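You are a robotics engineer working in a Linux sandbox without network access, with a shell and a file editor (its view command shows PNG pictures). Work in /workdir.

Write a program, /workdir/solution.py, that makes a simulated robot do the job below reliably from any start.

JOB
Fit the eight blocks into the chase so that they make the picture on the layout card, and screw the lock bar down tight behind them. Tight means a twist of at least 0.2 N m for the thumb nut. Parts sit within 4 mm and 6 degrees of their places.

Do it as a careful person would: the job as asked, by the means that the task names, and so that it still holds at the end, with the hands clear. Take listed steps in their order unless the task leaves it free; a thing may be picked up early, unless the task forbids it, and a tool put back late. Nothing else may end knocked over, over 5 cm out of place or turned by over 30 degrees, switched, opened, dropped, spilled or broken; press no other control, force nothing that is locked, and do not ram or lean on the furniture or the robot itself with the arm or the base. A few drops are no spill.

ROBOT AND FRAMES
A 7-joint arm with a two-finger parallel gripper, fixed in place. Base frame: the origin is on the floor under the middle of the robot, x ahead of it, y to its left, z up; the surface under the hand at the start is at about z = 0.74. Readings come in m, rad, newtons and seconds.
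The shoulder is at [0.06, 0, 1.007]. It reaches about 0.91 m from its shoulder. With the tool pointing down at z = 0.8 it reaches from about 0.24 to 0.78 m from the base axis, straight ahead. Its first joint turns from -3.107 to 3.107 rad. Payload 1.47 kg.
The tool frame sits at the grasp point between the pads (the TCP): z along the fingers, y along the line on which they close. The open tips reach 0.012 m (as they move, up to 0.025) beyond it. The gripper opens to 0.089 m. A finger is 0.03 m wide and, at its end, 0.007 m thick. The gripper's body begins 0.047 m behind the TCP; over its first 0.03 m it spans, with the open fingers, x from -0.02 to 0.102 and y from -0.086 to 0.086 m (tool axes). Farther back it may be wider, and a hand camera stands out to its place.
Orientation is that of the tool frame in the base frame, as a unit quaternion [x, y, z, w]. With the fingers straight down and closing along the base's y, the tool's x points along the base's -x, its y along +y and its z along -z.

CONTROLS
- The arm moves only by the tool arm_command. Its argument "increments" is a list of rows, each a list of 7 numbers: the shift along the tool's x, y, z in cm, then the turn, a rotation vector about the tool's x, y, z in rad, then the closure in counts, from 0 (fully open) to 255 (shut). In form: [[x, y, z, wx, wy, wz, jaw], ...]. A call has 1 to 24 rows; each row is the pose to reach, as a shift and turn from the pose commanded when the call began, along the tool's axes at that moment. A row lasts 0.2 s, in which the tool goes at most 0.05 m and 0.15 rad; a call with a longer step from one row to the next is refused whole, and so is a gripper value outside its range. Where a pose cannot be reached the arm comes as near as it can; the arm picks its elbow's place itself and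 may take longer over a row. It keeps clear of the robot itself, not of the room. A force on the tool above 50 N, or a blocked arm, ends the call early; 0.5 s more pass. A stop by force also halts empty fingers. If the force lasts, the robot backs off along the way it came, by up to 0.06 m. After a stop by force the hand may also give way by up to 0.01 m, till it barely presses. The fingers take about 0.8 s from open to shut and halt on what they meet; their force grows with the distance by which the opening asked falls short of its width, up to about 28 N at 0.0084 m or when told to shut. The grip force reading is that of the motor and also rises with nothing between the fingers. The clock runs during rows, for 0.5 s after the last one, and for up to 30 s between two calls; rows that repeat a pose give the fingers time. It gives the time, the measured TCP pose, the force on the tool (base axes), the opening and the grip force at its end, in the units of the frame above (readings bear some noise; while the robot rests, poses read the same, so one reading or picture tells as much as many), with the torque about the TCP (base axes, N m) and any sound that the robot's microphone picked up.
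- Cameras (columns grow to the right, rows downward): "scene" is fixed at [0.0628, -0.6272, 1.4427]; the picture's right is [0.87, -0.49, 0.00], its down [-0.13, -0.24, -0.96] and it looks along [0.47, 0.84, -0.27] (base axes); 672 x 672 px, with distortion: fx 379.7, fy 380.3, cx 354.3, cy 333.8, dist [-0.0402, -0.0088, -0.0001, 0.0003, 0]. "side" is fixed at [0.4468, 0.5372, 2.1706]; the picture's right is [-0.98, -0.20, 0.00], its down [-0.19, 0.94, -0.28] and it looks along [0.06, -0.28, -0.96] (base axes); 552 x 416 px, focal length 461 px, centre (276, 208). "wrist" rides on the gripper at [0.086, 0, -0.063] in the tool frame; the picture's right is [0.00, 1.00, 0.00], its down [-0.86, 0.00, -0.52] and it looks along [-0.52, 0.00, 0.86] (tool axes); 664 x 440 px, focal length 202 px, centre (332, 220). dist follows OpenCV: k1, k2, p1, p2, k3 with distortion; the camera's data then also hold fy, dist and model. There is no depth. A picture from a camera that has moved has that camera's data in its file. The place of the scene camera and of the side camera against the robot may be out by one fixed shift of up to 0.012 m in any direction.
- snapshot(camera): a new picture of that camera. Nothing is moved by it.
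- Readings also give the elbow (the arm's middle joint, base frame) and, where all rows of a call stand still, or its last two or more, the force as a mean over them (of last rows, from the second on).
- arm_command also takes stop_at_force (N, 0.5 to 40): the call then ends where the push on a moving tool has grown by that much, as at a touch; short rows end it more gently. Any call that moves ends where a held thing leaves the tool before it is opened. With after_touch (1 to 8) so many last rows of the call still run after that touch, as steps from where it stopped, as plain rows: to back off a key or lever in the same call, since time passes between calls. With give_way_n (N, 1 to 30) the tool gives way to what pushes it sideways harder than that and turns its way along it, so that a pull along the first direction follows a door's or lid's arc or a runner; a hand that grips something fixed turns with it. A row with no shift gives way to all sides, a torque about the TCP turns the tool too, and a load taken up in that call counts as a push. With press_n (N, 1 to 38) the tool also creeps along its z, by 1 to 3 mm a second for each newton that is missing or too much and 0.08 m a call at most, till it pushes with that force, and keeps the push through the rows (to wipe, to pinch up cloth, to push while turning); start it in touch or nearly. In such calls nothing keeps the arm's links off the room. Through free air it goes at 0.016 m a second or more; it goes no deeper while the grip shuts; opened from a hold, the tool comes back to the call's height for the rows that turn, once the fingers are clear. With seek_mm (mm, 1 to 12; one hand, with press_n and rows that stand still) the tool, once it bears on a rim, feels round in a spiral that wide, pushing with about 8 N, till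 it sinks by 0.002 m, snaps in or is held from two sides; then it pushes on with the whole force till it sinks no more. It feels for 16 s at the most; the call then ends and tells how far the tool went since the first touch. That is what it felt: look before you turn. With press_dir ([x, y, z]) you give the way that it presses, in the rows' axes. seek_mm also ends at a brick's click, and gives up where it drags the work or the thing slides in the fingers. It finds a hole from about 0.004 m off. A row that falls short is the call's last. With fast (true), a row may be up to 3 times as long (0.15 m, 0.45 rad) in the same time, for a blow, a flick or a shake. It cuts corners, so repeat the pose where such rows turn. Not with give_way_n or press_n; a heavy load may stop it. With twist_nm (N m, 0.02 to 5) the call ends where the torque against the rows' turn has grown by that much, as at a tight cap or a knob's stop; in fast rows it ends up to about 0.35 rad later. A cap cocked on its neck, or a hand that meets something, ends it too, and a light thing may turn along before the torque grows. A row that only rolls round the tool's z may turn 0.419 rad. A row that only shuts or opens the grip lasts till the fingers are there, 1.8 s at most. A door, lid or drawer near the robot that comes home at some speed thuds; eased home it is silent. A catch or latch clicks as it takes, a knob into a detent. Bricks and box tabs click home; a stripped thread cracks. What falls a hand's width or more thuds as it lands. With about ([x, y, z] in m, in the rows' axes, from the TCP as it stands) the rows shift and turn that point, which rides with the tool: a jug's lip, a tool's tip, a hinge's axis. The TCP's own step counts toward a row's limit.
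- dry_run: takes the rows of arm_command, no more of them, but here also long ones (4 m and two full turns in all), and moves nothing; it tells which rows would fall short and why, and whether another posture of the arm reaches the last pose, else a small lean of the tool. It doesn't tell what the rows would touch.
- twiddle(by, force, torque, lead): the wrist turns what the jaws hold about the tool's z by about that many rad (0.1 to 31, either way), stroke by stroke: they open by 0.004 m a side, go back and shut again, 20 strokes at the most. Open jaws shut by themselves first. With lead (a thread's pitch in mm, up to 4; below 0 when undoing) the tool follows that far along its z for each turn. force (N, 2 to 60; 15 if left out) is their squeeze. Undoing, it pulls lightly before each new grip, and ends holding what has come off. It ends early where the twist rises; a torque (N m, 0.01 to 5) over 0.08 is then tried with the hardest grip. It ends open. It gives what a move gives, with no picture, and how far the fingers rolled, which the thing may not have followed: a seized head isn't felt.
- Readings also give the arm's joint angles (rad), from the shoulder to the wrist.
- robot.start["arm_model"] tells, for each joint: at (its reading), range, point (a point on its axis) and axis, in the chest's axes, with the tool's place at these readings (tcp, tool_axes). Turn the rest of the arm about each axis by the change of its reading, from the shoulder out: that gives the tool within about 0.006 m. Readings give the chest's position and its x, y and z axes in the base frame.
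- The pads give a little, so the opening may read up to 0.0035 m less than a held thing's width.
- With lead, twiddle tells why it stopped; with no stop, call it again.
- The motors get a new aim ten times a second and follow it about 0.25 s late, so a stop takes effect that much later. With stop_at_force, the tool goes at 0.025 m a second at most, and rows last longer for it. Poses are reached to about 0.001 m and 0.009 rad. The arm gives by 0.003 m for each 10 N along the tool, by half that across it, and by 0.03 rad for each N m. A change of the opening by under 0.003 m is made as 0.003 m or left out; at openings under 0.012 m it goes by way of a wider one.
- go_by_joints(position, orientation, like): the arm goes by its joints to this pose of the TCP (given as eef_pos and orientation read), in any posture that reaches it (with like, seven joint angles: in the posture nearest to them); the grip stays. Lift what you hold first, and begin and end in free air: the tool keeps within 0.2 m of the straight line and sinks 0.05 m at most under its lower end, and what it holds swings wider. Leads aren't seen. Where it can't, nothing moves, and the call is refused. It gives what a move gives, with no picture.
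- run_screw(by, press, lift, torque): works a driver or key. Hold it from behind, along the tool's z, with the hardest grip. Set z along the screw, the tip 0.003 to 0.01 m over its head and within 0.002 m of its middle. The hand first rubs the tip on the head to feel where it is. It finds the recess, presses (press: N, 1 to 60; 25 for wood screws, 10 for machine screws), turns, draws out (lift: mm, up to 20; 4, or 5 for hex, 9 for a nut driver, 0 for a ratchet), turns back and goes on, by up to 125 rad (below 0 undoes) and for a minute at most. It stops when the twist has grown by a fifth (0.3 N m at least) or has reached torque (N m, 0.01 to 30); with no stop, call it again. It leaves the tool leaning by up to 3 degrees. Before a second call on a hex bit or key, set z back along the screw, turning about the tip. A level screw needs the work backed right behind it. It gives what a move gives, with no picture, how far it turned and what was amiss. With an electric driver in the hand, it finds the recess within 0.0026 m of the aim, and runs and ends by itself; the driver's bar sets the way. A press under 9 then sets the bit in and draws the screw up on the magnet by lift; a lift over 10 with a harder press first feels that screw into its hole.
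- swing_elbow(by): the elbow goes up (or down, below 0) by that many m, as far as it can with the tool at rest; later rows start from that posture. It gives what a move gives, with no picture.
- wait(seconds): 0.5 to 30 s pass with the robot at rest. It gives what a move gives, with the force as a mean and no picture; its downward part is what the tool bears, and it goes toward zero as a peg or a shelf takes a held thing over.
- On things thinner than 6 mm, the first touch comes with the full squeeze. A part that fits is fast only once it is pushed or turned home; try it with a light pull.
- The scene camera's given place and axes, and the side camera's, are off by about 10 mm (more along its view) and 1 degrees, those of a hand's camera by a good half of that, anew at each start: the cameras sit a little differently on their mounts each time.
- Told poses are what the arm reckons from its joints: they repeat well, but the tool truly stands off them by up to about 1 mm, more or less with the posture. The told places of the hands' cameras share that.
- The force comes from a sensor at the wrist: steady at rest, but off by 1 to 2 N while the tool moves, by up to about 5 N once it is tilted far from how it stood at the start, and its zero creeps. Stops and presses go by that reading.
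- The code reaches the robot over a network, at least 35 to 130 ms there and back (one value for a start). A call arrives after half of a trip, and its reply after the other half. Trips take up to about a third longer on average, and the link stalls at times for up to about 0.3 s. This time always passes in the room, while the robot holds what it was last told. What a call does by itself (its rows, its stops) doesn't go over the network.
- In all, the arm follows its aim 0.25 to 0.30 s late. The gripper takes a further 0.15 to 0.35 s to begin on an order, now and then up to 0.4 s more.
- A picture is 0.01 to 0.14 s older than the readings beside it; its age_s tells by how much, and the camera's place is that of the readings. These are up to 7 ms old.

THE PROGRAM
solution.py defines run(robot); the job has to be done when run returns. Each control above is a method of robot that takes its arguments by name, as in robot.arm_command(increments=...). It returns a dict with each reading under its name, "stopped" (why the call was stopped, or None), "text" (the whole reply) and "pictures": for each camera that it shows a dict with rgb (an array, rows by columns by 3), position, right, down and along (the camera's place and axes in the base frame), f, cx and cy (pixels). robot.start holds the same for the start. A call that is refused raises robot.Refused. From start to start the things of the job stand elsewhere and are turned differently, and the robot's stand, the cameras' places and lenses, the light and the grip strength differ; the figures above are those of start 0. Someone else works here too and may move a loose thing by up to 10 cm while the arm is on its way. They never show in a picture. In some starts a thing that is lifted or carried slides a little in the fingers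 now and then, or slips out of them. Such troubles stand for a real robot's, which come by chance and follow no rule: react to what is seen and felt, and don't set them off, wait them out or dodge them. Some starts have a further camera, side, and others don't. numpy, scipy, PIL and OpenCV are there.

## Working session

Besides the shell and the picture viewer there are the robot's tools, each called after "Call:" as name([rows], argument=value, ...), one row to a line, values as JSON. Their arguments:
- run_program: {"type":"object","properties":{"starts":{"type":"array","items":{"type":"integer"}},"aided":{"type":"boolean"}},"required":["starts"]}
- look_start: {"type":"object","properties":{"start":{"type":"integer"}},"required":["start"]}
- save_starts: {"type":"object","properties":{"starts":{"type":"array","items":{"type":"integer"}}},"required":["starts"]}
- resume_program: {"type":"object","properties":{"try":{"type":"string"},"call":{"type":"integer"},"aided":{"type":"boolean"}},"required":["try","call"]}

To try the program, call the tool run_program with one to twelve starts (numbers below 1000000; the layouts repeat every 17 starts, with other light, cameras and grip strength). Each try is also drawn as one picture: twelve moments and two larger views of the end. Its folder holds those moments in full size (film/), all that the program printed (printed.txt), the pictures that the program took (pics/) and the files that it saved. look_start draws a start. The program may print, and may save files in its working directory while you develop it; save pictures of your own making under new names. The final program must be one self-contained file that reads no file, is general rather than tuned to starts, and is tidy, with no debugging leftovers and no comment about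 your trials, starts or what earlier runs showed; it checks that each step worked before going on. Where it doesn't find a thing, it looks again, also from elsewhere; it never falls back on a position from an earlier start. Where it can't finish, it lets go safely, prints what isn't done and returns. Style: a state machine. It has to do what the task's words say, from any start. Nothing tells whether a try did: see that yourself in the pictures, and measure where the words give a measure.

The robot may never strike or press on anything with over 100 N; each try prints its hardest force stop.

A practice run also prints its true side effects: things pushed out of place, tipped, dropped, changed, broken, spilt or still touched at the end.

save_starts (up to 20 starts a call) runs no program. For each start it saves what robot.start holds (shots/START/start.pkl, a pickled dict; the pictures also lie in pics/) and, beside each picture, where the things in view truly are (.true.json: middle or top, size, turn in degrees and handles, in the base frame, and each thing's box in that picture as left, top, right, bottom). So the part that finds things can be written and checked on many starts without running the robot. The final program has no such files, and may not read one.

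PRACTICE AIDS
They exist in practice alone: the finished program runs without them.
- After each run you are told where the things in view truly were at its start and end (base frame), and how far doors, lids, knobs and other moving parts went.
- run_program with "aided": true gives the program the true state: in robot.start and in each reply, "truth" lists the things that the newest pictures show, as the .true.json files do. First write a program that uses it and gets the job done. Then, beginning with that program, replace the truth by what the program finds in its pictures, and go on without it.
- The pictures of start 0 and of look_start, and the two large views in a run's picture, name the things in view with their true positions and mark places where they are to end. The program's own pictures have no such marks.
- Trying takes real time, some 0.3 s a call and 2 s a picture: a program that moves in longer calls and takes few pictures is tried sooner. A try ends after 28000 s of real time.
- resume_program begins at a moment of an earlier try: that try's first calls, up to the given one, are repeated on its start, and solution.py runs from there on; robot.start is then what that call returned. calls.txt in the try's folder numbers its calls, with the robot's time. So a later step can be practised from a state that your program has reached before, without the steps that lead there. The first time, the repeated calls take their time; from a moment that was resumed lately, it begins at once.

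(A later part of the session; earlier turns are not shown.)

```bash
cd /workdir && sed -n 1,420p src/70_job.py
```

```text
# --------------------------------------------------------------------------- the job

SURVEY_HEIGHT = 1.07
MOST_TRIES = 30
MOST_TROUBLES = 40
SEATED, TIGHT, FIRM = 0.12, 0.23, 0.32  # twists on a thumb nut, N m


class Job:
    """The state machine: each state is a method that returns the next one."""

    def __init__(self, robot):
        self.arm = Arm(robot)
        self.chain = self.arm.chain
        self.world = World()
        self.planner = Planner(self.world, self.chain)
        self.part = None
        self.grip = None
        self.aside = False
        self.hold = None
        self.searches = 0
        self.doubt = False

    def run(self):
        state, troubles = self.locate, 0
        while state is not None:
            try:
                state = state()
            except (Trouble, self.arm.robot.Refused) as trouble:
                troubles += 1
                print(f"Trouble: {trouble}")
                state = self.recover if troubles < MOST_TROUBLES else self.finish

    # Moving and looking

    def look(self):
        return self.arm.snapshot(self.world.eye)

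    def holding(self):
        return self.hold is not None and abs(self.arm.gap - self.grip.width) < 5 * MM

    def check_hold(self):
        if self.hold is not None and not self.holding():
            raise Trouble(f"the {self.part.name} slipped out of the fingers")

    def go(self, poses):
        arrived = self.arm.follow(poses + poses[-1:])
        self.check_hold()
        if not arrived:
            raise Trouble(f"the arm was stopped: {self.arm.reply['stopped']}")
        miss = six_of(inverse(self.arm.tool) @ poses[-1])
        if np.abs(miss * [1, 1, 1, 0.1, 0.1, 0.1]).max() > 6 * MM:
            self.arm.aim = self.arm.tool
            raise Trouble("the arm fell short of its goal")

    def travel(self, goal):
        held = cargo = None
        if self.hold is not None:
            held, cargo = self.part, carry(self.hold, self.part.corners)
        self.go(self.planner.route(self.arm.aim, goal, self.arm.gap, held, cargo))

    def feel(self, goal, force=3.0):
        met = self.arm.feel(goal, force)
        self.check_hold()
        return met

    def rise(self):
        """Go straight up till the finger tips, and what they hold, pass over everything."""
        lowest = carry(self.arm.tool, hand_points(round(self.arm.gap / MM)))[:, 2].min()
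        if self.hold is not None:
            lowest = min(lowest, self.part.lowest(self.arm.tool @ self.hold))
        short = self.world.table + CARRY_HEIGHT - lowest
        if short > 3 * MM:
            self.arm.line(raised(self.arm.aim, short), 0.008)
            self.check_hold()

    def station(self, bearing, distance=0.5, height=SURVEY_HEIGHT):
        return self.chain.posed([distance, bearing, height, 0, 0, -0.45])

    def chase_bearing(self):
        return self.chain.polar(self.world.chase @ DOWN)[1]

    # States

    def locate(self):
        """Find the chase and the card from high up."""
        arm, world, views = self.arm, self.world, []
        arm.line(at_height(arm.aim, max(arm.aim[2, 3], SURVEY_HEIGHT + 0.02)))
        first = self.chain.polar(arm.aim)[1]
        arm.jump(self.station(first, 0.42, SURVEY_HEIGHT + 0.02))

        def view_from(bearing):
            self.go(self.chain.sweep(self.chain.polar(arm.aim),
                                     self.chain.polar(self.station(bearing, 0.46))))
            views.append(self.look())

        for turn in (0, 0.5, -0.5, -1.0, 1.0, 1.5, -1.5):
            view_from(first + turn)
            world.eye.balance(views[0])
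            world.find_chase(views, arm.tool[:2, 3])
            if world.chase is not None:
                break
        else:
            raise Trouble("the chase was not found")
        for turn in (-0.55, 0.55, 0):
            view_from(self.chase_bearing() + turn)
        world.eye.balance(views[-1])
        world.calibrate(views, 0.2 * MM)
        world.find_card(views)
        if world.card is None:
            raise Trouble("the layout card was not found")
        self.overview = views
        return self.calibrate

    def calibrate(self):
        """See the chase from several sides, to learn how the camera sits on the hand."""
        world, views = self.world, list(self.overview)
        for point, yaw, lean in (((0, 0.03, 0.09), np.pi / 2, -0.45), ((0, 0.04, 0.05), np.pi / 2, 0),
                                 ((-0.01, 0.07, 0.05), 0, 0), ((0.05, 0.07, 0.07), 0, -0.45),
                                 ((0.01, 0.07, 0.05), np.pi, 0),
                                 ((-0.05, 0.07, 0.07), np.pi, -0.45)):
            tool = world.chase @ tips_at(point, yaw, FULL_GAP, lean)
            if world.room(tool, FULL_GAP) > 0.01 and self.chain.solve(tool) is not None:
                self.travel(tool)
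                views.append(self.look())
        if not (world.calibrate(views, 3 * MM) and world.calibrate(views, 3 * MM)):
            raise Trouble("the views of the chase disagree")
        world.find_card(self.overview)
        world.search(world.parts, self.overview, world.chase[:2, 3], 0.65, 1.25)
        return self.choose

    def survey(self):
        """Look over the table for the parts whose places are not known."""
        world = self.world
        self.searches += 1
        distance, height = ((0.46, SURVEY_HEIGHT), (0.4, 0.95), (0.58, 1.0))[self.searches % 3]
        views = []
        for turn in (0, 0.5, 1.0, -0.5, -1.0):
            tool = self.station(self.chase_bearing() + turn, distance, height)
            if world.room(tool, self.arm.gap) > 0.015:
                self.travel(tool)
                views.append(self.look())
                lost = [part for part in world.loose() if part.pose is None]
                world.search(lost, views, world.chase[:2, 3], 0.65, 1.25)
                if self.part.pose is not None:
                    return self.choose
        spots, signs = likely_spots(world, [Clues(view, world) for view in views],
                                    world.chase[:2, 3], 0.6)
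        signs[np.linalg.norm(spots - self.chain.shoulder, axis=1) > 0.85] = 0
        if signs.max() > 0.3:
            self.part.trail = spots[signs.argmax(), :2]
        return self.choose

    def hunt(self):
        """Look closely, from several sides, for a lost part that may lie any way up."""
        arm, world, views = self.arm, self.world, []
        trail, self.part.trail = self.part.trail, None

        def view_from(tool):
            self.travel(tool)
            arm.open_to(FULL_GAP)
            views.append(self.look())
            world.observe(views[-1], self.part, forget=False)

        def turn_to(tool):
            return abs(self.chain.polar(tool)[3] - self.chain.polar(arm.aim)[3])

        def likeliest(clues):
            spots, signs = likely_spots(world, clues, trail, 0.14)
            signs = signs - 2 * np.linalg.norm(spots[:, :2] - trail, axis=1)
            return spots[signs.argmax(), :2]

        view_from(min(self.planner.lookouts(trail), key=turn_to))
        tools = self.planner.lookouts(likeliest([Clues(views[0], world)]))
        for tool in sorted([tools[0], tools[len(tools) // 2], tools[-1]], key=turn_to):
            view_from(tool)
        clues = [Clues(view, world) for view in views]
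        spot = likeliest(clues)
        finds = [(*Tumble(world, part, clues, spot).solve(), part)
                 for part in world.parts if part.pose is None]
        _, share, pose, part = max(finds, key=lambda find: find[0])
        if share > 0.15:
            self.part.trail = trail
            world.adopt(part, pose, views)
        return self.choose

    def choose(self):
        """Find what is lost and clear what is in the way; then go on with the next part."""
        world, planner, loose = self.world, self.planner, self.world.loose()
        if not loose:
            return self.review if self.doubt else self.finish
        self.part = part = loose[0]
        strays = [other for other in loose if other.pose is not None and not world.on_stud(other)
                  and (other.tumbled or other is not part and world.in_chase(other)
                       and not world.in_place(other))]
        if part.pose is not None and not strays:
            if planner.pusher(part) is not None:
                return self.push_home
            if world.in_place(part) and (part.tight or part.kind != "nut"):
                part.fitted = True
                self.doubt |= len(loose) == 1 or loose[1] is world.bar
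                return self.choose
        part.tries += 1
        if part.tries > MOST_TRIES:
            return self.finish
        for self.part in loose:
            if self.part.pose is None and self.part.trail is not None:
                return self.hunt
        self.part = part
        if part.pose is None:
            return self.survey
        if not strays and self.doubt:
            return self.review
        if not strays and world.on_stud(part):
            return self.reach_nut
        self.grip = None if strays else planner.pick(part, part.pose, planner.fitting_grips(part))
        self.aside = self.grip is None
        if self.aside:
            uppermost = max(strays, key=lambda one: one.pose[2, 3], default=part)
            self.part, self.grip = planner.clearing(uppermost)
        return self.approach

    def approach(self):
        """Hover over the part and see that it, and the room around it, are as planned."""
        part, planned = self.part, self.part.pose
        self.travel(self.planner.hover(part, planned, self.grip))
        self.arm.open_to(self.grip.opening)
        if part not in self.world.observe(self.look()) and not part.tumbled:
            part.lose()
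            return self.choose
        if part.kind == "nut" and not part.tumbled:
            part.pose = shift(*part.pose[:3, 3], yaw_of(planned))
        if (apart(part.pose, planned) > 0.01 or abs(wrap(yaw_of(part.pose) - yaw_of(planned))) > 0.2
                or not self.planner.workable(part, part.pose, self.grip, self.grip.opening)):
            return self.choose
        return self.grasp

    def grasp(self):
        arm, world, part, grip = self.arm, self.world, self.part, self.grip
        tool = part.pose @ grip.tool
        arm.line(self.planner.hover(part, part.pose, grip))
        if not arm.feel(tool, 4.0, 4 * MM):
            arm.settle(tool, 0.7 * MM)
        elif not part.tumbled or arm.tool[2, 3] > tool[2, 3] + 3 * MM:
            raise Trouble(f"the fingers met something on the way down to the {part.name}")
        if not part.tumbled:
            fit = world.trace_part(self.look(), part, part.pose, 2 * MM)
            if fit.agreement < 0.65 or apart(fit.pose, part.pose) > 2.5 * MM:
                raise Trouble(f"the {part.name} has been moved")
        arm.open_to(0)
        if abs(arm.gap - grip.width) > 3.5 * MM:
            raise Trouble(f"the fingers did not shut on the {part.name}")
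        if part.tumbled:
            part.pose = arm.tool @ inverse(grip.tool)
        else:
            part.pose = world.trace_part(self.look(), part, fit.pose, 2 * MM).pose
        part.fitted, part.tight, part.pushes = False, False, 0
        self.hold = inverse(arm.tool) @ part.pose
        arm.line(self.planner.lifted(part, part.pose) @ inverse(self.hold), 0.008)
        self.check_hold()
        return self.set_aside if self.aside else self.bring

    def see_hold(self, view):
        """Measure how the held part sits in the fingers; it can slide and swing between them."""
        part, before = self.part, self.hold
        pivot = shift(z=tip_reach(self.grip.width) - 5 * MM)
        bodies = self.world.surroundings(part)

        def fit_from(start, slide, reaches):
            return fit_marks(view, lambda x: view.tool @ pivot @ nudge(x) @ inverse(pivot) @ start,
                             (slide, 0.1 * MM, 3 * MM, 0.003, 0.02, 0.003), part.marks, reaches,
                             **bodies)

        fit = fit_from(before, 0.4 * MM, (3, 2, 1.5))
        if fit.agreement < 0.88:
            fits = [fit_from(pivot @ nudge([x, 0, z, 0, swing, 0]) @ inverse(pivot) @ before,
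                             2 * MM, (6, 3, 1.5, 1.5))
                    for x in (0, -4 * MM, 4 * MM) for z in (0, 5 * MM) for swing in (0, -0.15, 0.15)]
            best = max(fits, key=lambda one: one.agreement)
            fit = best if best.agreement > fit.agreement + 0.06 else fit
        if fit.agreement < 0.65:
            return False
        self.hold = inverse(view.tool) @ fit.pose
        part.pose = fit.pose
        return True

    def bring(self):
        """Carry the part over its place and measure it there, together with the chase."""
        world, part = self.world, self.part
        if part.kind == "nut":
            yaw = np.mean(self.planner.stroke(part))
            self.hold = self.hold @ shift(yaw=yaw_of(inverse(self.hold)) - yaw)
        goal = self.planner.lifted(part, self.planner.goal(part, self.grip))
        self.travel(goal @ inverse(self.hold))
        view = self.look()
        if not self.see_hold(view):
            return self.set_aside
        world.observe(view, part)
        if abs(replace(self.grip, tool=inverse(self.hold)).lean - self.grip.lean) > 0.1:
            return self.set_aside
        return {"block": self.seat_block, "bar": self.seat_bar, "nut": self.start_nut}[part.kind]

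    def held_at(self, x, y, z):
        """The tool pose that has the held part at an offset from its place in the chase."""
        return self.world.chase @ shift(x, y, z) @ self.part.home @ inverse(self.hold)

    def held_offset(self):
        return (inverse(self.world.chase @ self.part.home) @ self.arm.tool @ self.hold)[:3, 3]

    def slide(self, way, force):
        """Move along the chase's axes till something is met."""
        return self.feel(shift(*self.world.chase[:3, :3] @ way) @ self.arm.aim, force)

    def seat_block(self):
        arm, part, back = self.arm, self.part, self.grip.set_back
        x, y = self.planner.entry(part, back)
        side = 1 if part.home[0, 3] > 0 else -1
        arm.settle(self.held_at(x, y, RELIEF_TOP + 2 * MM))
        if self.feel(self.held_at(x, y, WALL_TOP + 3 * MM)):
            raise Trouble(f"the {part.name} caught on a neighbour")
        if abs(part.home[0, 3] + part.boxes[:, 0]).max() > INNER - 2 * MM:
            self.feel(self.held_at(-1.8 * side * MM, y, WALL_TOP + 3 * MM), 4.0)
            x = self.held_offset()[0]
        if self.feel(self.held_at(x, y, 2 * MM), 5.0):
            raise Trouble(f"the {part.name} caught on the chase")
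        if not back:
            self.slide([0, -y - 4 * MM, 0], 5.0)
            self.slide([0, MM, 0], 5.0)
        self.slide([side * 4 * MM, 0, 0], 4.0)
        if not back:
            self.slide([0, -3 * MM, 0], 5.0)
        self.slide([0, 0, -4 * MM], 4.0)
        self.let_go()
        return self.inspect

    def let_go(self):
        part, pose = self.part, self.arm.tool @ self.hold
        part.found_at(shift(*pose[:2, 3], part.lowest(pose), yaw_of(pose)))
        self.hold = None
        self.arm.open_to(self.grip.width + RELEASE)
        self.rise()
        if tilt_of(pose) > 1:
            part.lose()
            self.arm.line(at_height(self.arm.aim, self.world.table + 0.12))

    def inspect(self):
        """See where the part has come to lie."""
        arm, world, part = self.arm, self.world, self.part
        arm.line(at_height(arm.aim, part.pose[2, 3] + 0.07) @ shift(-0.01))
        if world.room(arm.aim, FULL_GAP) > FINGER_ROOM:
            arm.open_to(FULL_GAP)
        if part not in world.observe(self.look()):
            raise Trouble(f"the {part.name} is not where it was put")
        return self.choose

    def review(self):
        """See, if need be from both sides, that all that was fitted still lies in its place."""
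        world, self.doubt = self.world, False
        unseen = fitted = [part for part in world.parts if part.fitted]
        for x, yaw in ((-0.01, 0), (0.01, np.pi)):
            tool = world.chase @ tips_at([x, 0.09, 0.065], yaw, FULL_GAP)
            if unseen and self.planner.reaches(tool):
                self.travel(tool)
                self.arm.open_to(FULL_GAP)
                seen = world.observe(self.look())
                unseen = [part for part in unseen if not (part in seen and world.in_place(part))]
        for part in fitted:
            if part in unseen:
                print(f"The {part.name} is no longer seen in its place.")
                part.lose()
            elif self.planner.pusher(part) is not None:
                part.fitted = False
        return self.choose

    def push_home(self):
        arm, part = self.arm, self.part
        tool = self.planner.pusher(part)
        part.pushes += 1
        arm.open_to(0)
        self.travel(raised(tool, 0.03))
        arm.settle(raised(tool, 0.021), 0.7 * MM)
        if self.feel(tool):
            raise Trouble(f"the fingers met something behind the {part.name}")
        self.slide([0, -self.world.lag_of(part) - 9 * MM, 0], 7.0)
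        self.slide([0, 2 * MM, 0], 7.0)
        part.pose = self.world.chase @ part.home
        self.rise()
        arm.line(shift(*(part.pose - arm.aim)[:2, 3]) @ arm.aim)
        return self.inspect

    def lower_on_studs(self):
        """Lower the held part over the studs, feeling for them if it lands on their tops."""
        arm, top = self.arm, STUD_TOP - self.part.home[2, 3]
        arm.settle(self.held_at(0, 0, top + 2 * MM), 0.35 * MM)
        self.feel(self.held_at(0, 0, -3 * MM), 7.0)
        if self.held_offset()[2] > top - 3.5 * MM:
            arm.follow([arm.aim] * 2, press_n=8, seek_mm=3)
            self.check_hold()
        return self.held_offset()[2]

    def seat_bar(self):
        if self.lower_on_studs() > 2.5 * MM:
            raise Trouble("the lock bar caught on the way down")
        self.let_go()
        return self.inspect

    def start_nut(self):
        if self.lower_on_studs() > STUD_TOP - BAR_TOP - 3.5 * MM:
            raise Trouble(f"the {self.part.name} did not go on its stud")
        self.part.pose, self.hold = self.arm.tool @ self.hold, None
        return self.screw_nut

    def reach_nut(self):
        """Bring the open fingers round a nut that already sits on its stud."""
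        tool = self.planner.twister(self.part, np.mean(self.planner.stroke(self.part)))
        self.travel(raised(tool, 0.03))
        self.arm.open_to(NUT_WIDTH + RELEASE)
        if self.feel(tool, 4.0):
```

```bash
cd /workdir && sed -n 421,900p src/70_job.py
```

```text
            raise Trouble(f"the fingers met something on the way down to the {self.part.name}")
        return self.screw_nut

    def screw_nut(self):
        """Run the nut down stroke by stroke, then tighten it slowly by its twist."""
        arm, nut = self.arm, self.part
        end, begin = self.planner.stroke(nut)
        trim = np.zeros(2)

        def stroke(angle, step, twist):
            """Take a new grip and turn. Tells whether the nut held against that twist."""
            arm.open_to(NUT_WIDTH + RELEASE)
            tool = shift(*trim) @ self.planner.twister(nut, (begin + end + angle) / 2)
            arm.roll(yaw_of(inverse(arm.aim) @ tool), 0.35)
            arm.line(tool)
            idle = arm.force
            arm.open_to(0)
            if abs(arm.gap - NUT_WIDTH) > 2 * MM:
                raise Trouble(f"the {nut.name} is not on its stud")
            held = not arm.roll(angle, step, twist_nm=twist)
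            trim[:] = np.clip(trim + 0.06 * MM * (arm.force - idle)[:2], -2 * MM, 2 * MM)
            return held and "torque" in arm.reply["stopped"]

        short, stalls = min(0.6, begin - end), 0
        for _ in range(int(9 * 2 * np.pi / (begin - end))):
            if stroke(begin - end, 0.22, SEATED):
                stalls += 1
                nut.tight = stroke(short, 0.04, TIGHT) and stroke(short, 0.04, TIGHT)
                if nut.tight or stalls > 5:
                    break
            else:
                stalls = 0
        stroke(short, 0.04, FIRM)
        nut.pose = self.world.chase @ nut.home
        arm.open_to(NUT_WIDTH + RELEASE)
        self.rise()
        return self.inspect

    def set_aside(self):
        """Put the held part down on a free spot of the table."""
        arm, part = self.arm, self.part
        self.aside = True
        self.grip = replace(self.grip, tool=inverse(self.hold))
        spot = self.planner.parking(part, self.grip, arm.tool)
        self.travel(self.planner.lifted(part, spot) @ self.grip.tool)
        view = self.look()
        part.pose = view.tool @ self.hold
        self.see_hold(view)
        self.world.observe(view, part)
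        tool = spot @ inverse(self.hold)
        arm.line(raised(tool, 0.03))
        self.feel(raised(tool, -5 * MM), 4.0)
        self.let_go()
        return self.choose

    def recover(self):
        """Get clear. A held part is tried once more, then put down; any other is sought anew."""
        arm, part = self.arm, self.part
        if part is None:
            return self.locate
        self.doubt = True
        arm.work_fingers()
        if self.holding():
            self.rise()
            again, self.aside = not self.aside, True
            return self.bring if again else self.set_aside
        if self.hold is not None:
            part.pose, self.hold = arm.tool @ self.hold, None
        if not part.fitted:
            part.lose()
        if arm.jaw == JAW_COUNTS[0] and arm.gap > 3 * MM:
            arm.open_to(arm.gap + RELEASE)
        way = np.array([0, 0, 1]) - arm.aim[:3, 1] * arm.aim[2, 1]
        short = max(0, self.world.table + 0.11 - arm.aim[2, 3])
        arm.line(shift(*way / way[2] * short) @ arm.aim, 0.008)
        return self.choose

    def finish(self):
        """Put down what is held, take the hand away and tell how far the job got."""
        arm, world = self.arm, self.world
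        try:
            if self.holding():
                self.feel(at_height(arm.aim, world.table))
                self.let_go()
            self.hold = None
            arm.open_to(arm.gap + RELEASE)
            arm.line(at_height(arm.aim, SURVEY_HEIGHT))
        except (Trouble, arm.robot.Refused) as trouble:
            print(f"Trouble: {trouble}")
        undone = [f"the {part.name} is not {'tight' if part.fitted else 'in its place'}"
                  for part in world.parts
                  if not part.fitted or (part.kind == "nut" and not part.tight)]
        print("Not done: " + "; ".join(undone) if undone else "Done: the forme is locked up.")


def run(robot):
    Job(robot).run()
```

```bash
cd /workdir && cat src/30_view.py src/40_world.py
```

```text
# --------------------------------------------------------------------------- pictures
# A body is a (pose, boxes) pair.

class Eye:
    """What is learnt about the hand camera: its error on the mount and its colour balance."""

    def __init__(self):
        self.mount = np.eye(4)
        self.gains = np.ones(3, np.float32)

    def balance(self, view):
        colours = view.raw[::4, ::4].reshape(-1, 3)
        teal = colours[colours[:, 1:].min(1) > 1.2 * colours[:, 0] + 5]
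        if len(teal) > 1000:
            self.gains = np.float32(PAINTS["table"] / np.median(teal, 0))


class View:
    """A picture of the hand camera, with the tool pose and finger gap it was taken at."""

    def __init__(self, picture, tool, gap, eye):
        axes = np.stack([picture["right"], picture["down"], picture["along"]], 1)
        self.told = rigid(Rotation.from_matrix(axes).as_matrix(), picture["position"])
        self.raw = np.ascontiguousarray(picture["rgb"], np.float32)
        self.focal = picture["f"]
        self.centre = np.array([picture["cx"], picture["cy"]]) - 0.5
        self.size = np.array(self.raw.shape[1::-1])
        self.tool, self.eye = tool, eye
        self.gripper = (tool, np.vstack([finger_boxes(gap), PALM_BOXES[:1]]))

    @property
    def pose(self):
        return self.told @ self.eye.mount

    def project(self, points, pose=None):
        """Pixels of base-frame points; those behind the camera land far outside."""
        local = carry(inverse(self.pose if pose is None else pose), points)
        depth = local[..., 2:]
        pixels = self.centre + self.focal * local[..., :2] / np.maximum(depth, 0.005)
        return np.where(depth > 0.005, pixels, -4000.0)

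    def shows(self, pixels):
        return np.all((pixels > 3) & (pixels < self.size - 4), -1)

    def colours(self, pixels):
        grid = np.float32(pixels)
        return self.eye.gains * cv2.remap(self.raw, grid[..., 0], grid[..., 1], cv2.INTER_LINEAR,
                                          borderMode=cv2.BORDER_REPLICATE)

    def hits(self, points, bodies):
        """The share of the way to each point at which the line of sight first meets a body."""
        first = np.full(len(points), np.inf)
        for pose, boxes in bodies:
            start = carry(inverse(pose), self.pose[:3, 3])
            pace = 1 / (carry(inverse(pose), points) - start + 1e-12)[:, None]
            low, high = (boxes[..., 0] - start) * pace, (boxes[..., 1] - start) * pace
            enter, leave = np.minimum(low, high).max(-1), np.maximum(low, high).min(-1)
            first = np.minimum(first, np.where((enter < leave) & (leave > 0), enter, np.inf).min(1))
        return first

    def open_pixels(self, bodies):
        """Mask of the pixels that neither the gripper nor one of the bodies fills."""
        mask = np.ones(self.raw.shape[:2], np.uint8)
        for pose, boxes in [self.gripper] + bodies:
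            for box in boxes:
                pixels = self.project(carry(pose, box_edges(box, 0.02)))
                pixels = pixels[np.abs(pixels).max(1) < 3000]
                if len(pixels):
                    cv2.fillConvexPoly(mask, cv2.convexHull(np.int32(pixels)), 0)
        return cv2.erode(mask, np.ones((5, 5), np.uint8), borderValue=0)


# --------------------------------------------------------------------------- fitting edges

@dataclass
class Trace:
    """Where the marks of a thing were found in one view."""
    view: View
    points: np.ndarray
    pixels: np.ndarray
    normals: np.ndarray
    rim: np.ndarray
    sought: np.ndarray

    def misses(self, pose, camera=None):
        seen = self.view.project(carry(pose, self.points), camera)
        return np.sum((seen - self.pixels) * self.normals, 1)

    def agreement(self, pose):
        """The share of the marks that lie on their edges; inner marks and rim count alike."""
        distance = np.linalg.norm(carry(pose, self.points) - self.view.pose[:3, 3], axis=1)
        good = np.abs(self.misses(pose)) < 0.55 + 0.4 * MM * self.view.focal / distance
        shares = [np.sum(good & (self.rim == rim)) / np.sum(self.sought == rim)
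                  for rim in (False, True) if np.sum(self.sought == rim) >= 8]
        return np.mean(shares) if shares else 0.0


def visible_marks(view, pose, marks, own, covers, backs):
    """The marks that a view shows, with their pixels and their outward normals in the picture."""
    camera = view.pose
    marks = marks.copy()
    sight = carry(inverse(pose), camera[:3, 3]) - np.nan_to_num(marks["point"])
    facing = np.sum(sight * marks["outward"], 1) > 0
    marks["point"][facing, 2] = marks["foot"][facing]
    marks = marks[np.isfinite(marks["point"][:, 2])]
    points = carry(pose, marks["point"])
    pixels = view.project(points)
    along, outward = (view.project(carry(pose, marks["point"] + 1e-4 * marks[way])) - pixels
                      for way in ("along", "outward"))
    normals = along[:, ::-1] * [-1, 1] / (np.linalg.norm(along, axis=1, keepdims=True) + 1e-12)
    normals *= np.sign(np.sum(normals * outward, 1, keepdims=True))
    depth = (points - camera[:3, 3]) @ camera[:3, 2:3]
    aside = 2.5 * depth / view.focal * (normals @ camera[:3, :2].T)
    front = [view.gripper] + covers + backs
    itself = [(pose, own)] if len(own) else []
    keep = (view.shows(pixels) & (view.hits(points - aside, front) > 0.99)
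            & (view.hits(points + aside, front) > 0.99)
            & np.where(marks["rim"], np.isinf(view.hits(points + aside, itself + backs)),
                       view.hits(points, itself) > 0.97))
    return marks[keep], pixels[keep], normals[keep]


def trace_marks(view, pose, marks, reach, own=(), covers=(), backs=()):
    """Look across each mark for its edge, up to so many pixels away.

    Bodies in covers may hide marks; those in backs also spoil a rim that is seen against them.
    """
    marks, pixels, normals = visible_marks(view, pose, marks, own, list(covers), list(backs))
    if not len(marks):
        return Trace(view, marks["point"], pixels, normals, marks["rim"], marks["rim"])
    offsets = np.arange(-reach - 2, reach + 2.01, 0.25)
    across = pixels[:, None] + offsets[None, :, None] * normals[:, None]
    along = normals[:, None, ::-1] * [-1, 1]
    profile = sum(view.colours(across + side * along) for side in (-0.8, 0, 0.8)) / 3
    contrast = profile[:, :4].mean(1) - profile[:, -4:].mean(1)
    contrast /= np.linalg.norm(contrast, axis=1, keepdims=True) + 5
    channel = np.where(marks["channel"].any(1, keepdims=True), marks["channel"], contrast)
    drop = -4 * gaussian_filter1d(np.einsum("nkc,nc->nk", profile, channel), 2.6, order=1)
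    best = 8 + np.argmax((drop * np.exp(-0.5 * (offsets / reach) ** 2))[:, 8:-8], 1)
    rows = np.arange(len(best))
    for _ in range(4):
        best += (drop[rows, best + 1] > drop[rows, best]).astype(int)
        best -= (drop[rows, best - 1] > drop[rows, best]).astype(int)
    before, peak, after = drop[rows, best - 1], drop[rows, best], drop[rows, best + 1]
    vertex = np.clip(0.5 * (before - after) / np.minimum(before - 2 * peak + after, -1e-6), -1, 1)
    found = pixels + (offsets[best] + 0.25 * vertex)[:, None] * normals
    clear = peak > 3.0
    return Trace(view, marks["point"][clear], found[clear], normals[clear], marks["rim"][clear],
                 marks["rim"])


def robust_fit(misses, start, spread, scale):
    """Minimise edge misses in pixels; spread is how far each unknown is expected from 0."""
    x, spread = np.array(start, float), np.asarray(spread, float)
    for _ in range(8):
        miss = misses(x)
        slopes = np.stack([(misses(x + 1e-5 * unit) - miss) / 1e-5 for unit in np.eye(len(x))], 1)
        weight = 1 / (1 + (miss / scale) ** 2) ** 1.5
        step = np.linalg.solve(slopes.T @ (slopes * weight[:, None]) + np.diag(spread ** -2),
                               slopes.T @ (miss * weight) + x / spread ** 2)
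        x -= step
        if np.abs(step).max() < 2e-5:
            break
    return x


@dataclass
class Fit:
    pose: np.ndarray
    agreement: float
    trace: Trace


def fit_marks(view, posed, spread, marks, reaches, **bodies):
    """Fit the pose posed(x) of a thing to a view."""
    x = np.zeros(len(spread))
    for reach in reaches:
        trace = trace_marks(view, posed(x), marks, reach, **bodies)
        if len(trace.points) < 10:
            return Fit(posed(x), 0.0, trace)
        x = robust_fit(lambda y: trace.misses(posed(y)), x, spread, 0.5 * reach)
    return Fit(posed(x), trace.agreement(posed(x)), trace)


def fit_level(view, pose, marks, reaches, spread=0.01, **bodies):
    """Fit a thing that stays level and, but for the arm's own error, at its height."""
    return fit_marks(view, lambda x: pose @ shift(*x), (spread, spread, 0.4 * MM, 20 * spread),
                     marks, reaches, **bodies)


def calibrate(traces, chase, eye, height_spread):
    """Solve for the camera's error on its mount and the chase's pose from several views."""
    def posed(x):
        return chase @ shift(*x[6:10])

    def misses(x):
        mount = nudge(x[:6])
        return np.concatenate([trace.misses(shift(*slack) @ posed(x), trace.view.told @ mount)
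                               for trace, slack in zip(traces, x[10:].reshape(-1, 3))])

    spread = [0.01] * 6 + [0.02, 0.02, height_spread, 0.1] + [0.0001] * 3 * len(traces)
    x = np.r_[six_of(eye.mount), np.zeros(len(spread) - 6)]
    for scale in (8, 2, 0.6):
        x = robust_fit(misses, x, spread, scale)
    eye.mount = nudge(x[:6])
    return posed(x), np.median(np.abs(misses(x)))


# --------------------------------------------------------------------------- finding things

def paint_shares(colours):
    """For each colour, how likely it is each of the paints."""
    def features(rgb):
        total = rgb.sum(-1, keepdims=True) + 30
        return np.concatenate([(rgb + 10) / total / 0.024, np.log(total) / 0.3], -1)

    known = features(np.float32(list(PAINTS.values())))
    odds = features(colours) @ known.T - 0.5 * np.sum(known ** 2, 1)
    odds = np.exp(odds - odds.max(-1, keepdims=True))
    return odds / odds.sum(-1, keepdims=True)


class Plan:
    """A level plane seen from straight above, pieced together from views, as shares of paints."""
    STEP = 2 * MM

    def __init__(self, views, middle, half, z, bodies=()):
        count = int(half / self.STEP)
        self.origin, self.z = np.asarray(middle) - count * self.STEP, z
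        x, y = np.meshgrid(*[np.arange(2 * count + 1) * self.STEP] * 2, indexing="ij")
        self.points = np.stack([x + self.origin[0], y + self.origin[1], 0 * x + z], -1)
        colours, best = np.zeros(self.points.shape, np.float32), np.zeros(x.shape)
        for view in views:
            pixels = np.float32(view.project(self.points))
            sight = view.pose[:3, 3] - self.points
            sharpness = sight[..., 2] / np.linalg.norm(sight, axis=-1) ** 3
            sharpness *= cv2.remap(view.open_pixels(list(bodies)), pixels[..., 0], pixels[..., 1],
                                   cv2.INTER_NEAREST)
            better = sharpness > best
            colours[better], best[better] = view.colours(pixels)[better], sharpness[better]
        self.seen = best > 0
        self.shares = paint_shares(colours) * self.seen[..., None]
        self.table = self.table_top()
        self.shares *= cv2.dilate(self.table, np.ones((9, 9), np.uint8))[..., None]

    def layer(self, paints):
        return self.shares[..., [list(PAINTS).index(paint) for paint in paints]].sum(-1)

    def table_top(self):
        """Mask of the table top, with the things that stand on it."""
        bare = cv2.erode(np.uint8(self.layer(["table"]) > 0.6), np.ones((5, 5), np.uint8))
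        mask = np.zeros_like(bare)
        if bare.any():
            cv2.fillConvexPoly(mask, cv2.convexHull(cv2.findNonZero(bare)), 1)
        return mask

    def blank(self, pose, boxes):
        """Take a known thing out, so that no other is found in its place."""
        near = np.linalg.norm(self.points[..., :2] - pose[:2, 3], axis=-1) < 0.09
        near[near] = footprint_distance(carry(inverse(pose), self.points[near]), boxes) < MM
        self.shares[near] = 0

    def scores(self, layers, pattern, cells, yaw):
        total, (width, height) = 0, self.seen.shape
        for layer, (weight, points, _) in zip(layers, pattern):
            offsets = np.rint(points @ shift(yaw=yaw)[:2, :2].T / self.STEP).astype(int)
            index = (cells @ [height, 1])[:, None] + offsets @ [height, 1]
            total = total + weight * layer.take(index, mode="clip").mean(1)
        return total / sum(entry[0] for entry in pattern)

    def matches(self, pattern, count, stride=2, turns=36):
        """The best (score, level pose) pairs for a pattern."""
        layers = [self.layer(paints) for _, _, paints in pattern]
        main = layers[int(np.argmax([weight * ("table" not in paints)
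                                     for weight, _, paints in pattern]))]
        size = int(np.linalg.norm(pattern[0][1], axis=1).min() / self.STEP) * 2 + 15
        likely = cv2.blur(main, (size, size)) > 0.06
        cells = np.argwhere(likely[::stride, ::stride]) * stride
        if not len(cells):
            return []
        yaws = np.arange(turns) * 2 * np.pi / turns
        scores = np.array([self.scores(layers, pattern, cells, yaw) for yaw in yaws])
        found = []
        for _ in range(count):
            turn, cell = np.unravel_index(np.argmax(scores), scores.shape)
            scores[np.ix_(np.abs(wrap(yaws - yaws[turn])) < 0.6,
                          np.abs(cells - cells[cell]).max(1) < 4 * stride)] = 0
            near = cells[cell] + lattice((-stride, stride), (-stride, stride), 1).astype(int)
            tried = yaws[turn] + np.linspace(-1, 1, 7) * 2 * np.pi / turns
            close = np.array([self.scores(layers, pattern, near, yaw) for yaw in tried])
            turn, cell = np.unravel_index(np.argmax(close), close.shape)
            found.append((close.max(), shift(*self.origin + near[cell] * self.STEP, self.z,
                                             tried[turn])))
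        return sorted(found, key=lambda match: -match[0])


# --------------------------------------------------------------------------- what is where

CARD_MARGIN = 5 * MM
AMPLE = 0.02
HEIGHT_WORTH = np.array([1, 1, 1.5])


class World:
    """Where the chase, the card and the parts are, as far as the pictures have told."""

    def __init__(self):
        self.eye = Eye()
        self.parts = make_parts()
        self.bar = next(part for part in self.parts if part.kind == "bar")
        self.table = TABLE
        self.chase = None
        self.card = None
        self.table_plan = None

    def card_body(self):
        return self.card @ CARD_FACE, CARD_BOXES

    def part_bodies(self, *left_out):
        return [(part.pose, part.boxes) for part in self.parts
                if part.pose is not None and part not in left_out]

    def loose(self):
        return [part for part in self.parts if not part.fitted]

    def movable(self):
        """The parts that may be taken up: once the lock bar is in, what is fitted stays."""
        return self.loose() if self.bar.fitted else self.parts

    def offset_of(self, part):
        """The shift and the turn by which a part lies off its place."""
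        return six_of(inverse(self.chase @ part.home) @ part.pose)

    def lag_of(self, part):
        """How far the hindmost corner of a part still has to go toward the closed end."""
        return (carry(nudge(self.offset_of(part)), part.corners) - part.corners)[:, 1].max()

    def in_place(self, part):
        offset = np.abs(self.offset_of(part))
        turn = tilt_of(part.pose) / 2 if part.kind == "nut" else offset[3:].max()
        return offset[:3].max() < 2.8 * MM and turn < 0.06

    def on_stud(self, part):
        x, y, z = np.abs(self.offset_of(part)[:3])
        return part.kind == "nut" and max(x, y, z / 2) < 4 * MM and tilt_of(part.pose) < 0.2

    def in_chase(self, part):
        points = carry(inverse(self.chase) @ part.pose, part.boxes.mean(2))
        return footprint_distance(points, PLATE_BOXES).min() < 0

    def best_view(self, views, pose):
        """The view that shows a spot best."""
        spot = carry(pose, np.c_[disc(np.zeros(2), 0.03, 8), np.full(8, 0.02)])

        def worth(view):
            shown = view.shows(view.project(spot)) & (view.hits(spot, [view.gripper]) > 1)
            sight = view.pose[:3, 3] - pose[:3, 3]
            return shown.mean() ** 4 * sight[2] / np.linalg.norm(sight) ** 3

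        return max(views, key=worth)

    # The chase and the card

    def trace_chase(self, view, reaches=(8, 4, 2, 1.5)):
        return fit_marks(view, lambda x: self.chase @ nudge(x), [0.01] * 5 + [0.1], CHASE_MARKS,
                         reaches, backs=self.part_bodies())

    def find_chase(self, views, middle):
        matches = Plan(views, middle, 0.6, self.table + 0.015).matches(CHASE_PATTERN, 2, 4, 60)
        if matches and matches[0][0] > 0.78:
            self.chase = at_height(matches[0][1], self.table + PLATE)
            if not self.calibrate(views, 0.0002):
                self.chase = None

    def calibrate(self, views, height_spread):
        """Learn the camera's error and the chase's pose together. Tells whether they agree."""
        fits = [self.trace_chase(view) for view in views]
        traces = [fit.trace for fit in fits if fit.agreement > 0.5 and len(fit.trace.points) > 90]
        if not traces:
            return False
        self.chase, miss = calibrate(traces, self.chase, self.eye, height_spread)
        self.table = self.chase[2, 3] - PLATE
        return miss < 0.45

    def find_card(self, views):
        plan = Plan(views, self.chase[:2, 3], 0.65, self.table)
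        for score, pose in plan.matches(CARD_PATTERN, 1, 4, 120):
            fits = [self.trace_card(view, pose, (8, 4, 2)) for view in views]
            fit = max(fits, key=lambda one: one.agreement * len(one.trace.points))
            if score > 0.85 and fit.agreement > 0.5:
                self.card, self.table_plan = fit.pose @ inverse(CARD_FACE), plan

    @staticmethod
    def trace_card(view, pose, reaches):
        return fit_marks(view, lambda x: pose @ shift(x[0], x[1], 0, x[2]) @ CARD_FACE,
                         (0.02, 0.02, 0.1), CARD_MARKS, reaches)

    # The parts

    def surroundings(self, part):
        fixed, others = [(self.chase, CHASE_BOXES), self.card_body()], self.part_bodies(part)
        if part.kind == "nut":
            return dict(own=part.boxes, covers=fixed + others)
        return dict(own=part.boxes, covers=fixed, backs=others)

    def ground_at(self, pose):
        x, y = carry(inverse(self.chase), pose[:3, 3])[:2]
        on_bar = self.bar.fitted and y > 5 * CELL
        return self.table + (PLATE + on_bar * BAR_TOP) * (abs(x) < INNER and 0 < y < 0.17)

    def trace_part(self, view, part, pose, slack):
        """Fit a level part that lies within so many metres of a pose."""
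        reach = np.clip(slack * view.focal / np.linalg.norm((view.pose - pose)[:3, 3]), 2, 9)
        pose = pose if part.fitted else at_height(pose, self.ground_at(pose))
        return fit_level(view, pose, part.marks, (reach, (reach + 1) / 2, 1.5, 1.5),
                         **self.surroundings(part))

    def search(self, parts, views, middle, half, least_worth):
        """Look for level parts in a square of the table. Gives those that were found."""
        if not parts:
            return []
        plan = Plan(views, middle, half, self.table + BLOCK_TOP, [self.card_body()])
        for pose, boxes in self.part_bodies(*parts):
            plan.blank(pose, boxes)
        found = []
        for part in sorted(parts, key=lambda one: (one.kind == "nut", -len(one.marks))):
            fits = []
            for score, top in plan.matches(part.pattern, 4, turns=1 if part.kind == "nut" else 36):
                if score > 0.5:
                    view = self.best_view(views, top)
                    owner = self.owner(part, [one for one in parts if one not in found], top)
                    fit = self.trace_part(view, owner, self.lowered(view, part, top), 4 * MM)
                    fits.append((score + fit.agreement, owner, fit.pose, top))
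            worth, owner, pose, top = max(fits, key=lambda entry: entry[0], default=[0] * 4)
            if worth > least_worth and (owner.pose is None or apart(owner.pose, pose) < 0.13):
                owner.found_at(pose)
                plan.blank(top, part.boxes)
                found.append(owner)
        return found

    @staticmethod
    def owner(part, sought, pose):
        """Which part a find is: as the nuts look alike, the one that was nearest, or is lost."""
        if part.kind != "nut":
            return part
        return min((one for one in sought if one.kind == "nut"),
                   key=lambda nut: 0.02 if nut.pose is None else apart(nut.pose, pose))

    def lowered(self, view, part, top):
        """The pose of a part whose face was seen along the line of sight to a level pose."""
        ground, camera = self.ground_at(top), view.pose[:3, 3]
        share = (ground + part.face - camera[2]) / (top[2, 3] - camera[2])
        return shift(*(camera + share * (top[:3, 3] - camera))[:2], ground, yaw_of(top))

    def in_sight(self, view, part):
        """Whether a view shows enough of a part's place to tell if the part is there."""
        face = np.vstack([points for _, points, _ in part.pattern[:-1]])
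        face = carry(part.pose, np.c_[face, np.full(len(face), part.face)])
        covers = [view.gripper] + self.part_bodies(part)
        shown = view.shows(view.project(face)) & (view.hits(face, covers) > 0.98)
        sight = view.pose[:3, 3] - face.mean(0)
        distance = np.linalg.norm(sight)
        return shown.mean() > 0.6 and distance < 0.26 and sight[2] > 0.45 * distance

    def observe(self, view, left_out=None, forget=True):
        """Bring the places of the parts near the hand up to date. Gives those that were seen."""
        seen = []
        parts = [part for part in self.parts if part is not left_out and not part.tumbled]
        for part in parts:
            if part.pose is not None and self.in_sight(view, part):
                fits = [self.trace_part(view, part, part.pose, slack * MM) for slack in (1.5, 4)]
                fit = max(fits, key=lambda one: one.agreement)
                if fit.agreement > 0.72:
                    part.pose = fit.pose
                    seen.append(part)
                elif forget and not part.fitted:
                    part.lose()
        unseen = [part for part in parts if part not in seen and not part.fitted]
        return seen + self.search(unseen, [view], view.tool[:2, 3], 0.16, 1.5)

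    def adopt(self, part, pose, views):
        """Take over a pose that may be any way up; its edges tell whether the part is level."""
        part.found_at(pose)
        if tilt_of(pose) < 0.07 and abs(pose[2, 3] - self.ground_at(pose)) < 2.5 * MM:
            level = shift(*pose[:3, 3], yaw_of(pose))
            fit = self.trace_part(self.best_view(views, pose), part, level, 2 * MM)
            if fit.agreement > 0.72:
                part.pose = fit.pose
                return
        part.tumbled = not (self.in_place(part) or self.on_stud(part))

    # Room for the hand

    def room(self, tool, gap, left_out=(), cargo=None):
        """How far the hand, and the points of a cargo in its frame, stay from everything."""
        points = hand_points(round(gap / MM))
        points = carry(tool, points if cargo is None else np.vstack([points, cargo]))
        least = min(AMPLE, HEIGHT_WORTH[2] * (points[:, 2].min() - self.table))
        if least < 0:
            return least
        card, boxes = self.card_body()
        least = min(least, box_distance(carry(inverse(card), points), boxes).min() - CARD_MARGIN)
        for pose, boxes in [(self.chase, CHASE_BOXES)] + self.part_bodies(*left_out):
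            if apart(pose, tool) < 0.18 + np.abs(boxes).max():
                local = carry(inverse(pose), points)
                near = (local > boxes[..., 0].min(0) - AMPLE) & (local < boxes[..., 1].max(0) + AMPLE)
                least = box_distance(local[near.all(1)] * HEIGHT_WORTH,
                                     boxes * HEIGHT_WORTH[:, None]).min(initial=least)
        return least

    def heights(self, spots):
        """The height of what is known to lie at some spots of the table."""
        points = np.c_[spots.reshape(-1, 2), np.full(spots[..., 0].size, self.table)]
        heights = points[:, 2].copy()
        for pose, boxes in [(self.chase, CHASE_BOXES)] + self.part_bodies():
            x, y, _ = carry(inverse(pose), points).T
            for (left, right), (front, back), (_, top) in boxes + [MM, -MM]:
                inside = (left < x) & (x < right) & (front < y) & (y < back) & (tilt_of(pose) < 0.1)
                heights[inside] = np.maximum(heights[inside], pose[2, 3] + top + MM)
        return heights.reshape(spots.shape[:-1])

    def on_table(self, spots):
        plan = self.table_plan
        cells = np.clip((spots - plan.origin) / plan.STEP, 0, len(plan.table) - 1).astype(int)
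        return plan.table[cells[..., 0], cells[..., 1]]
```

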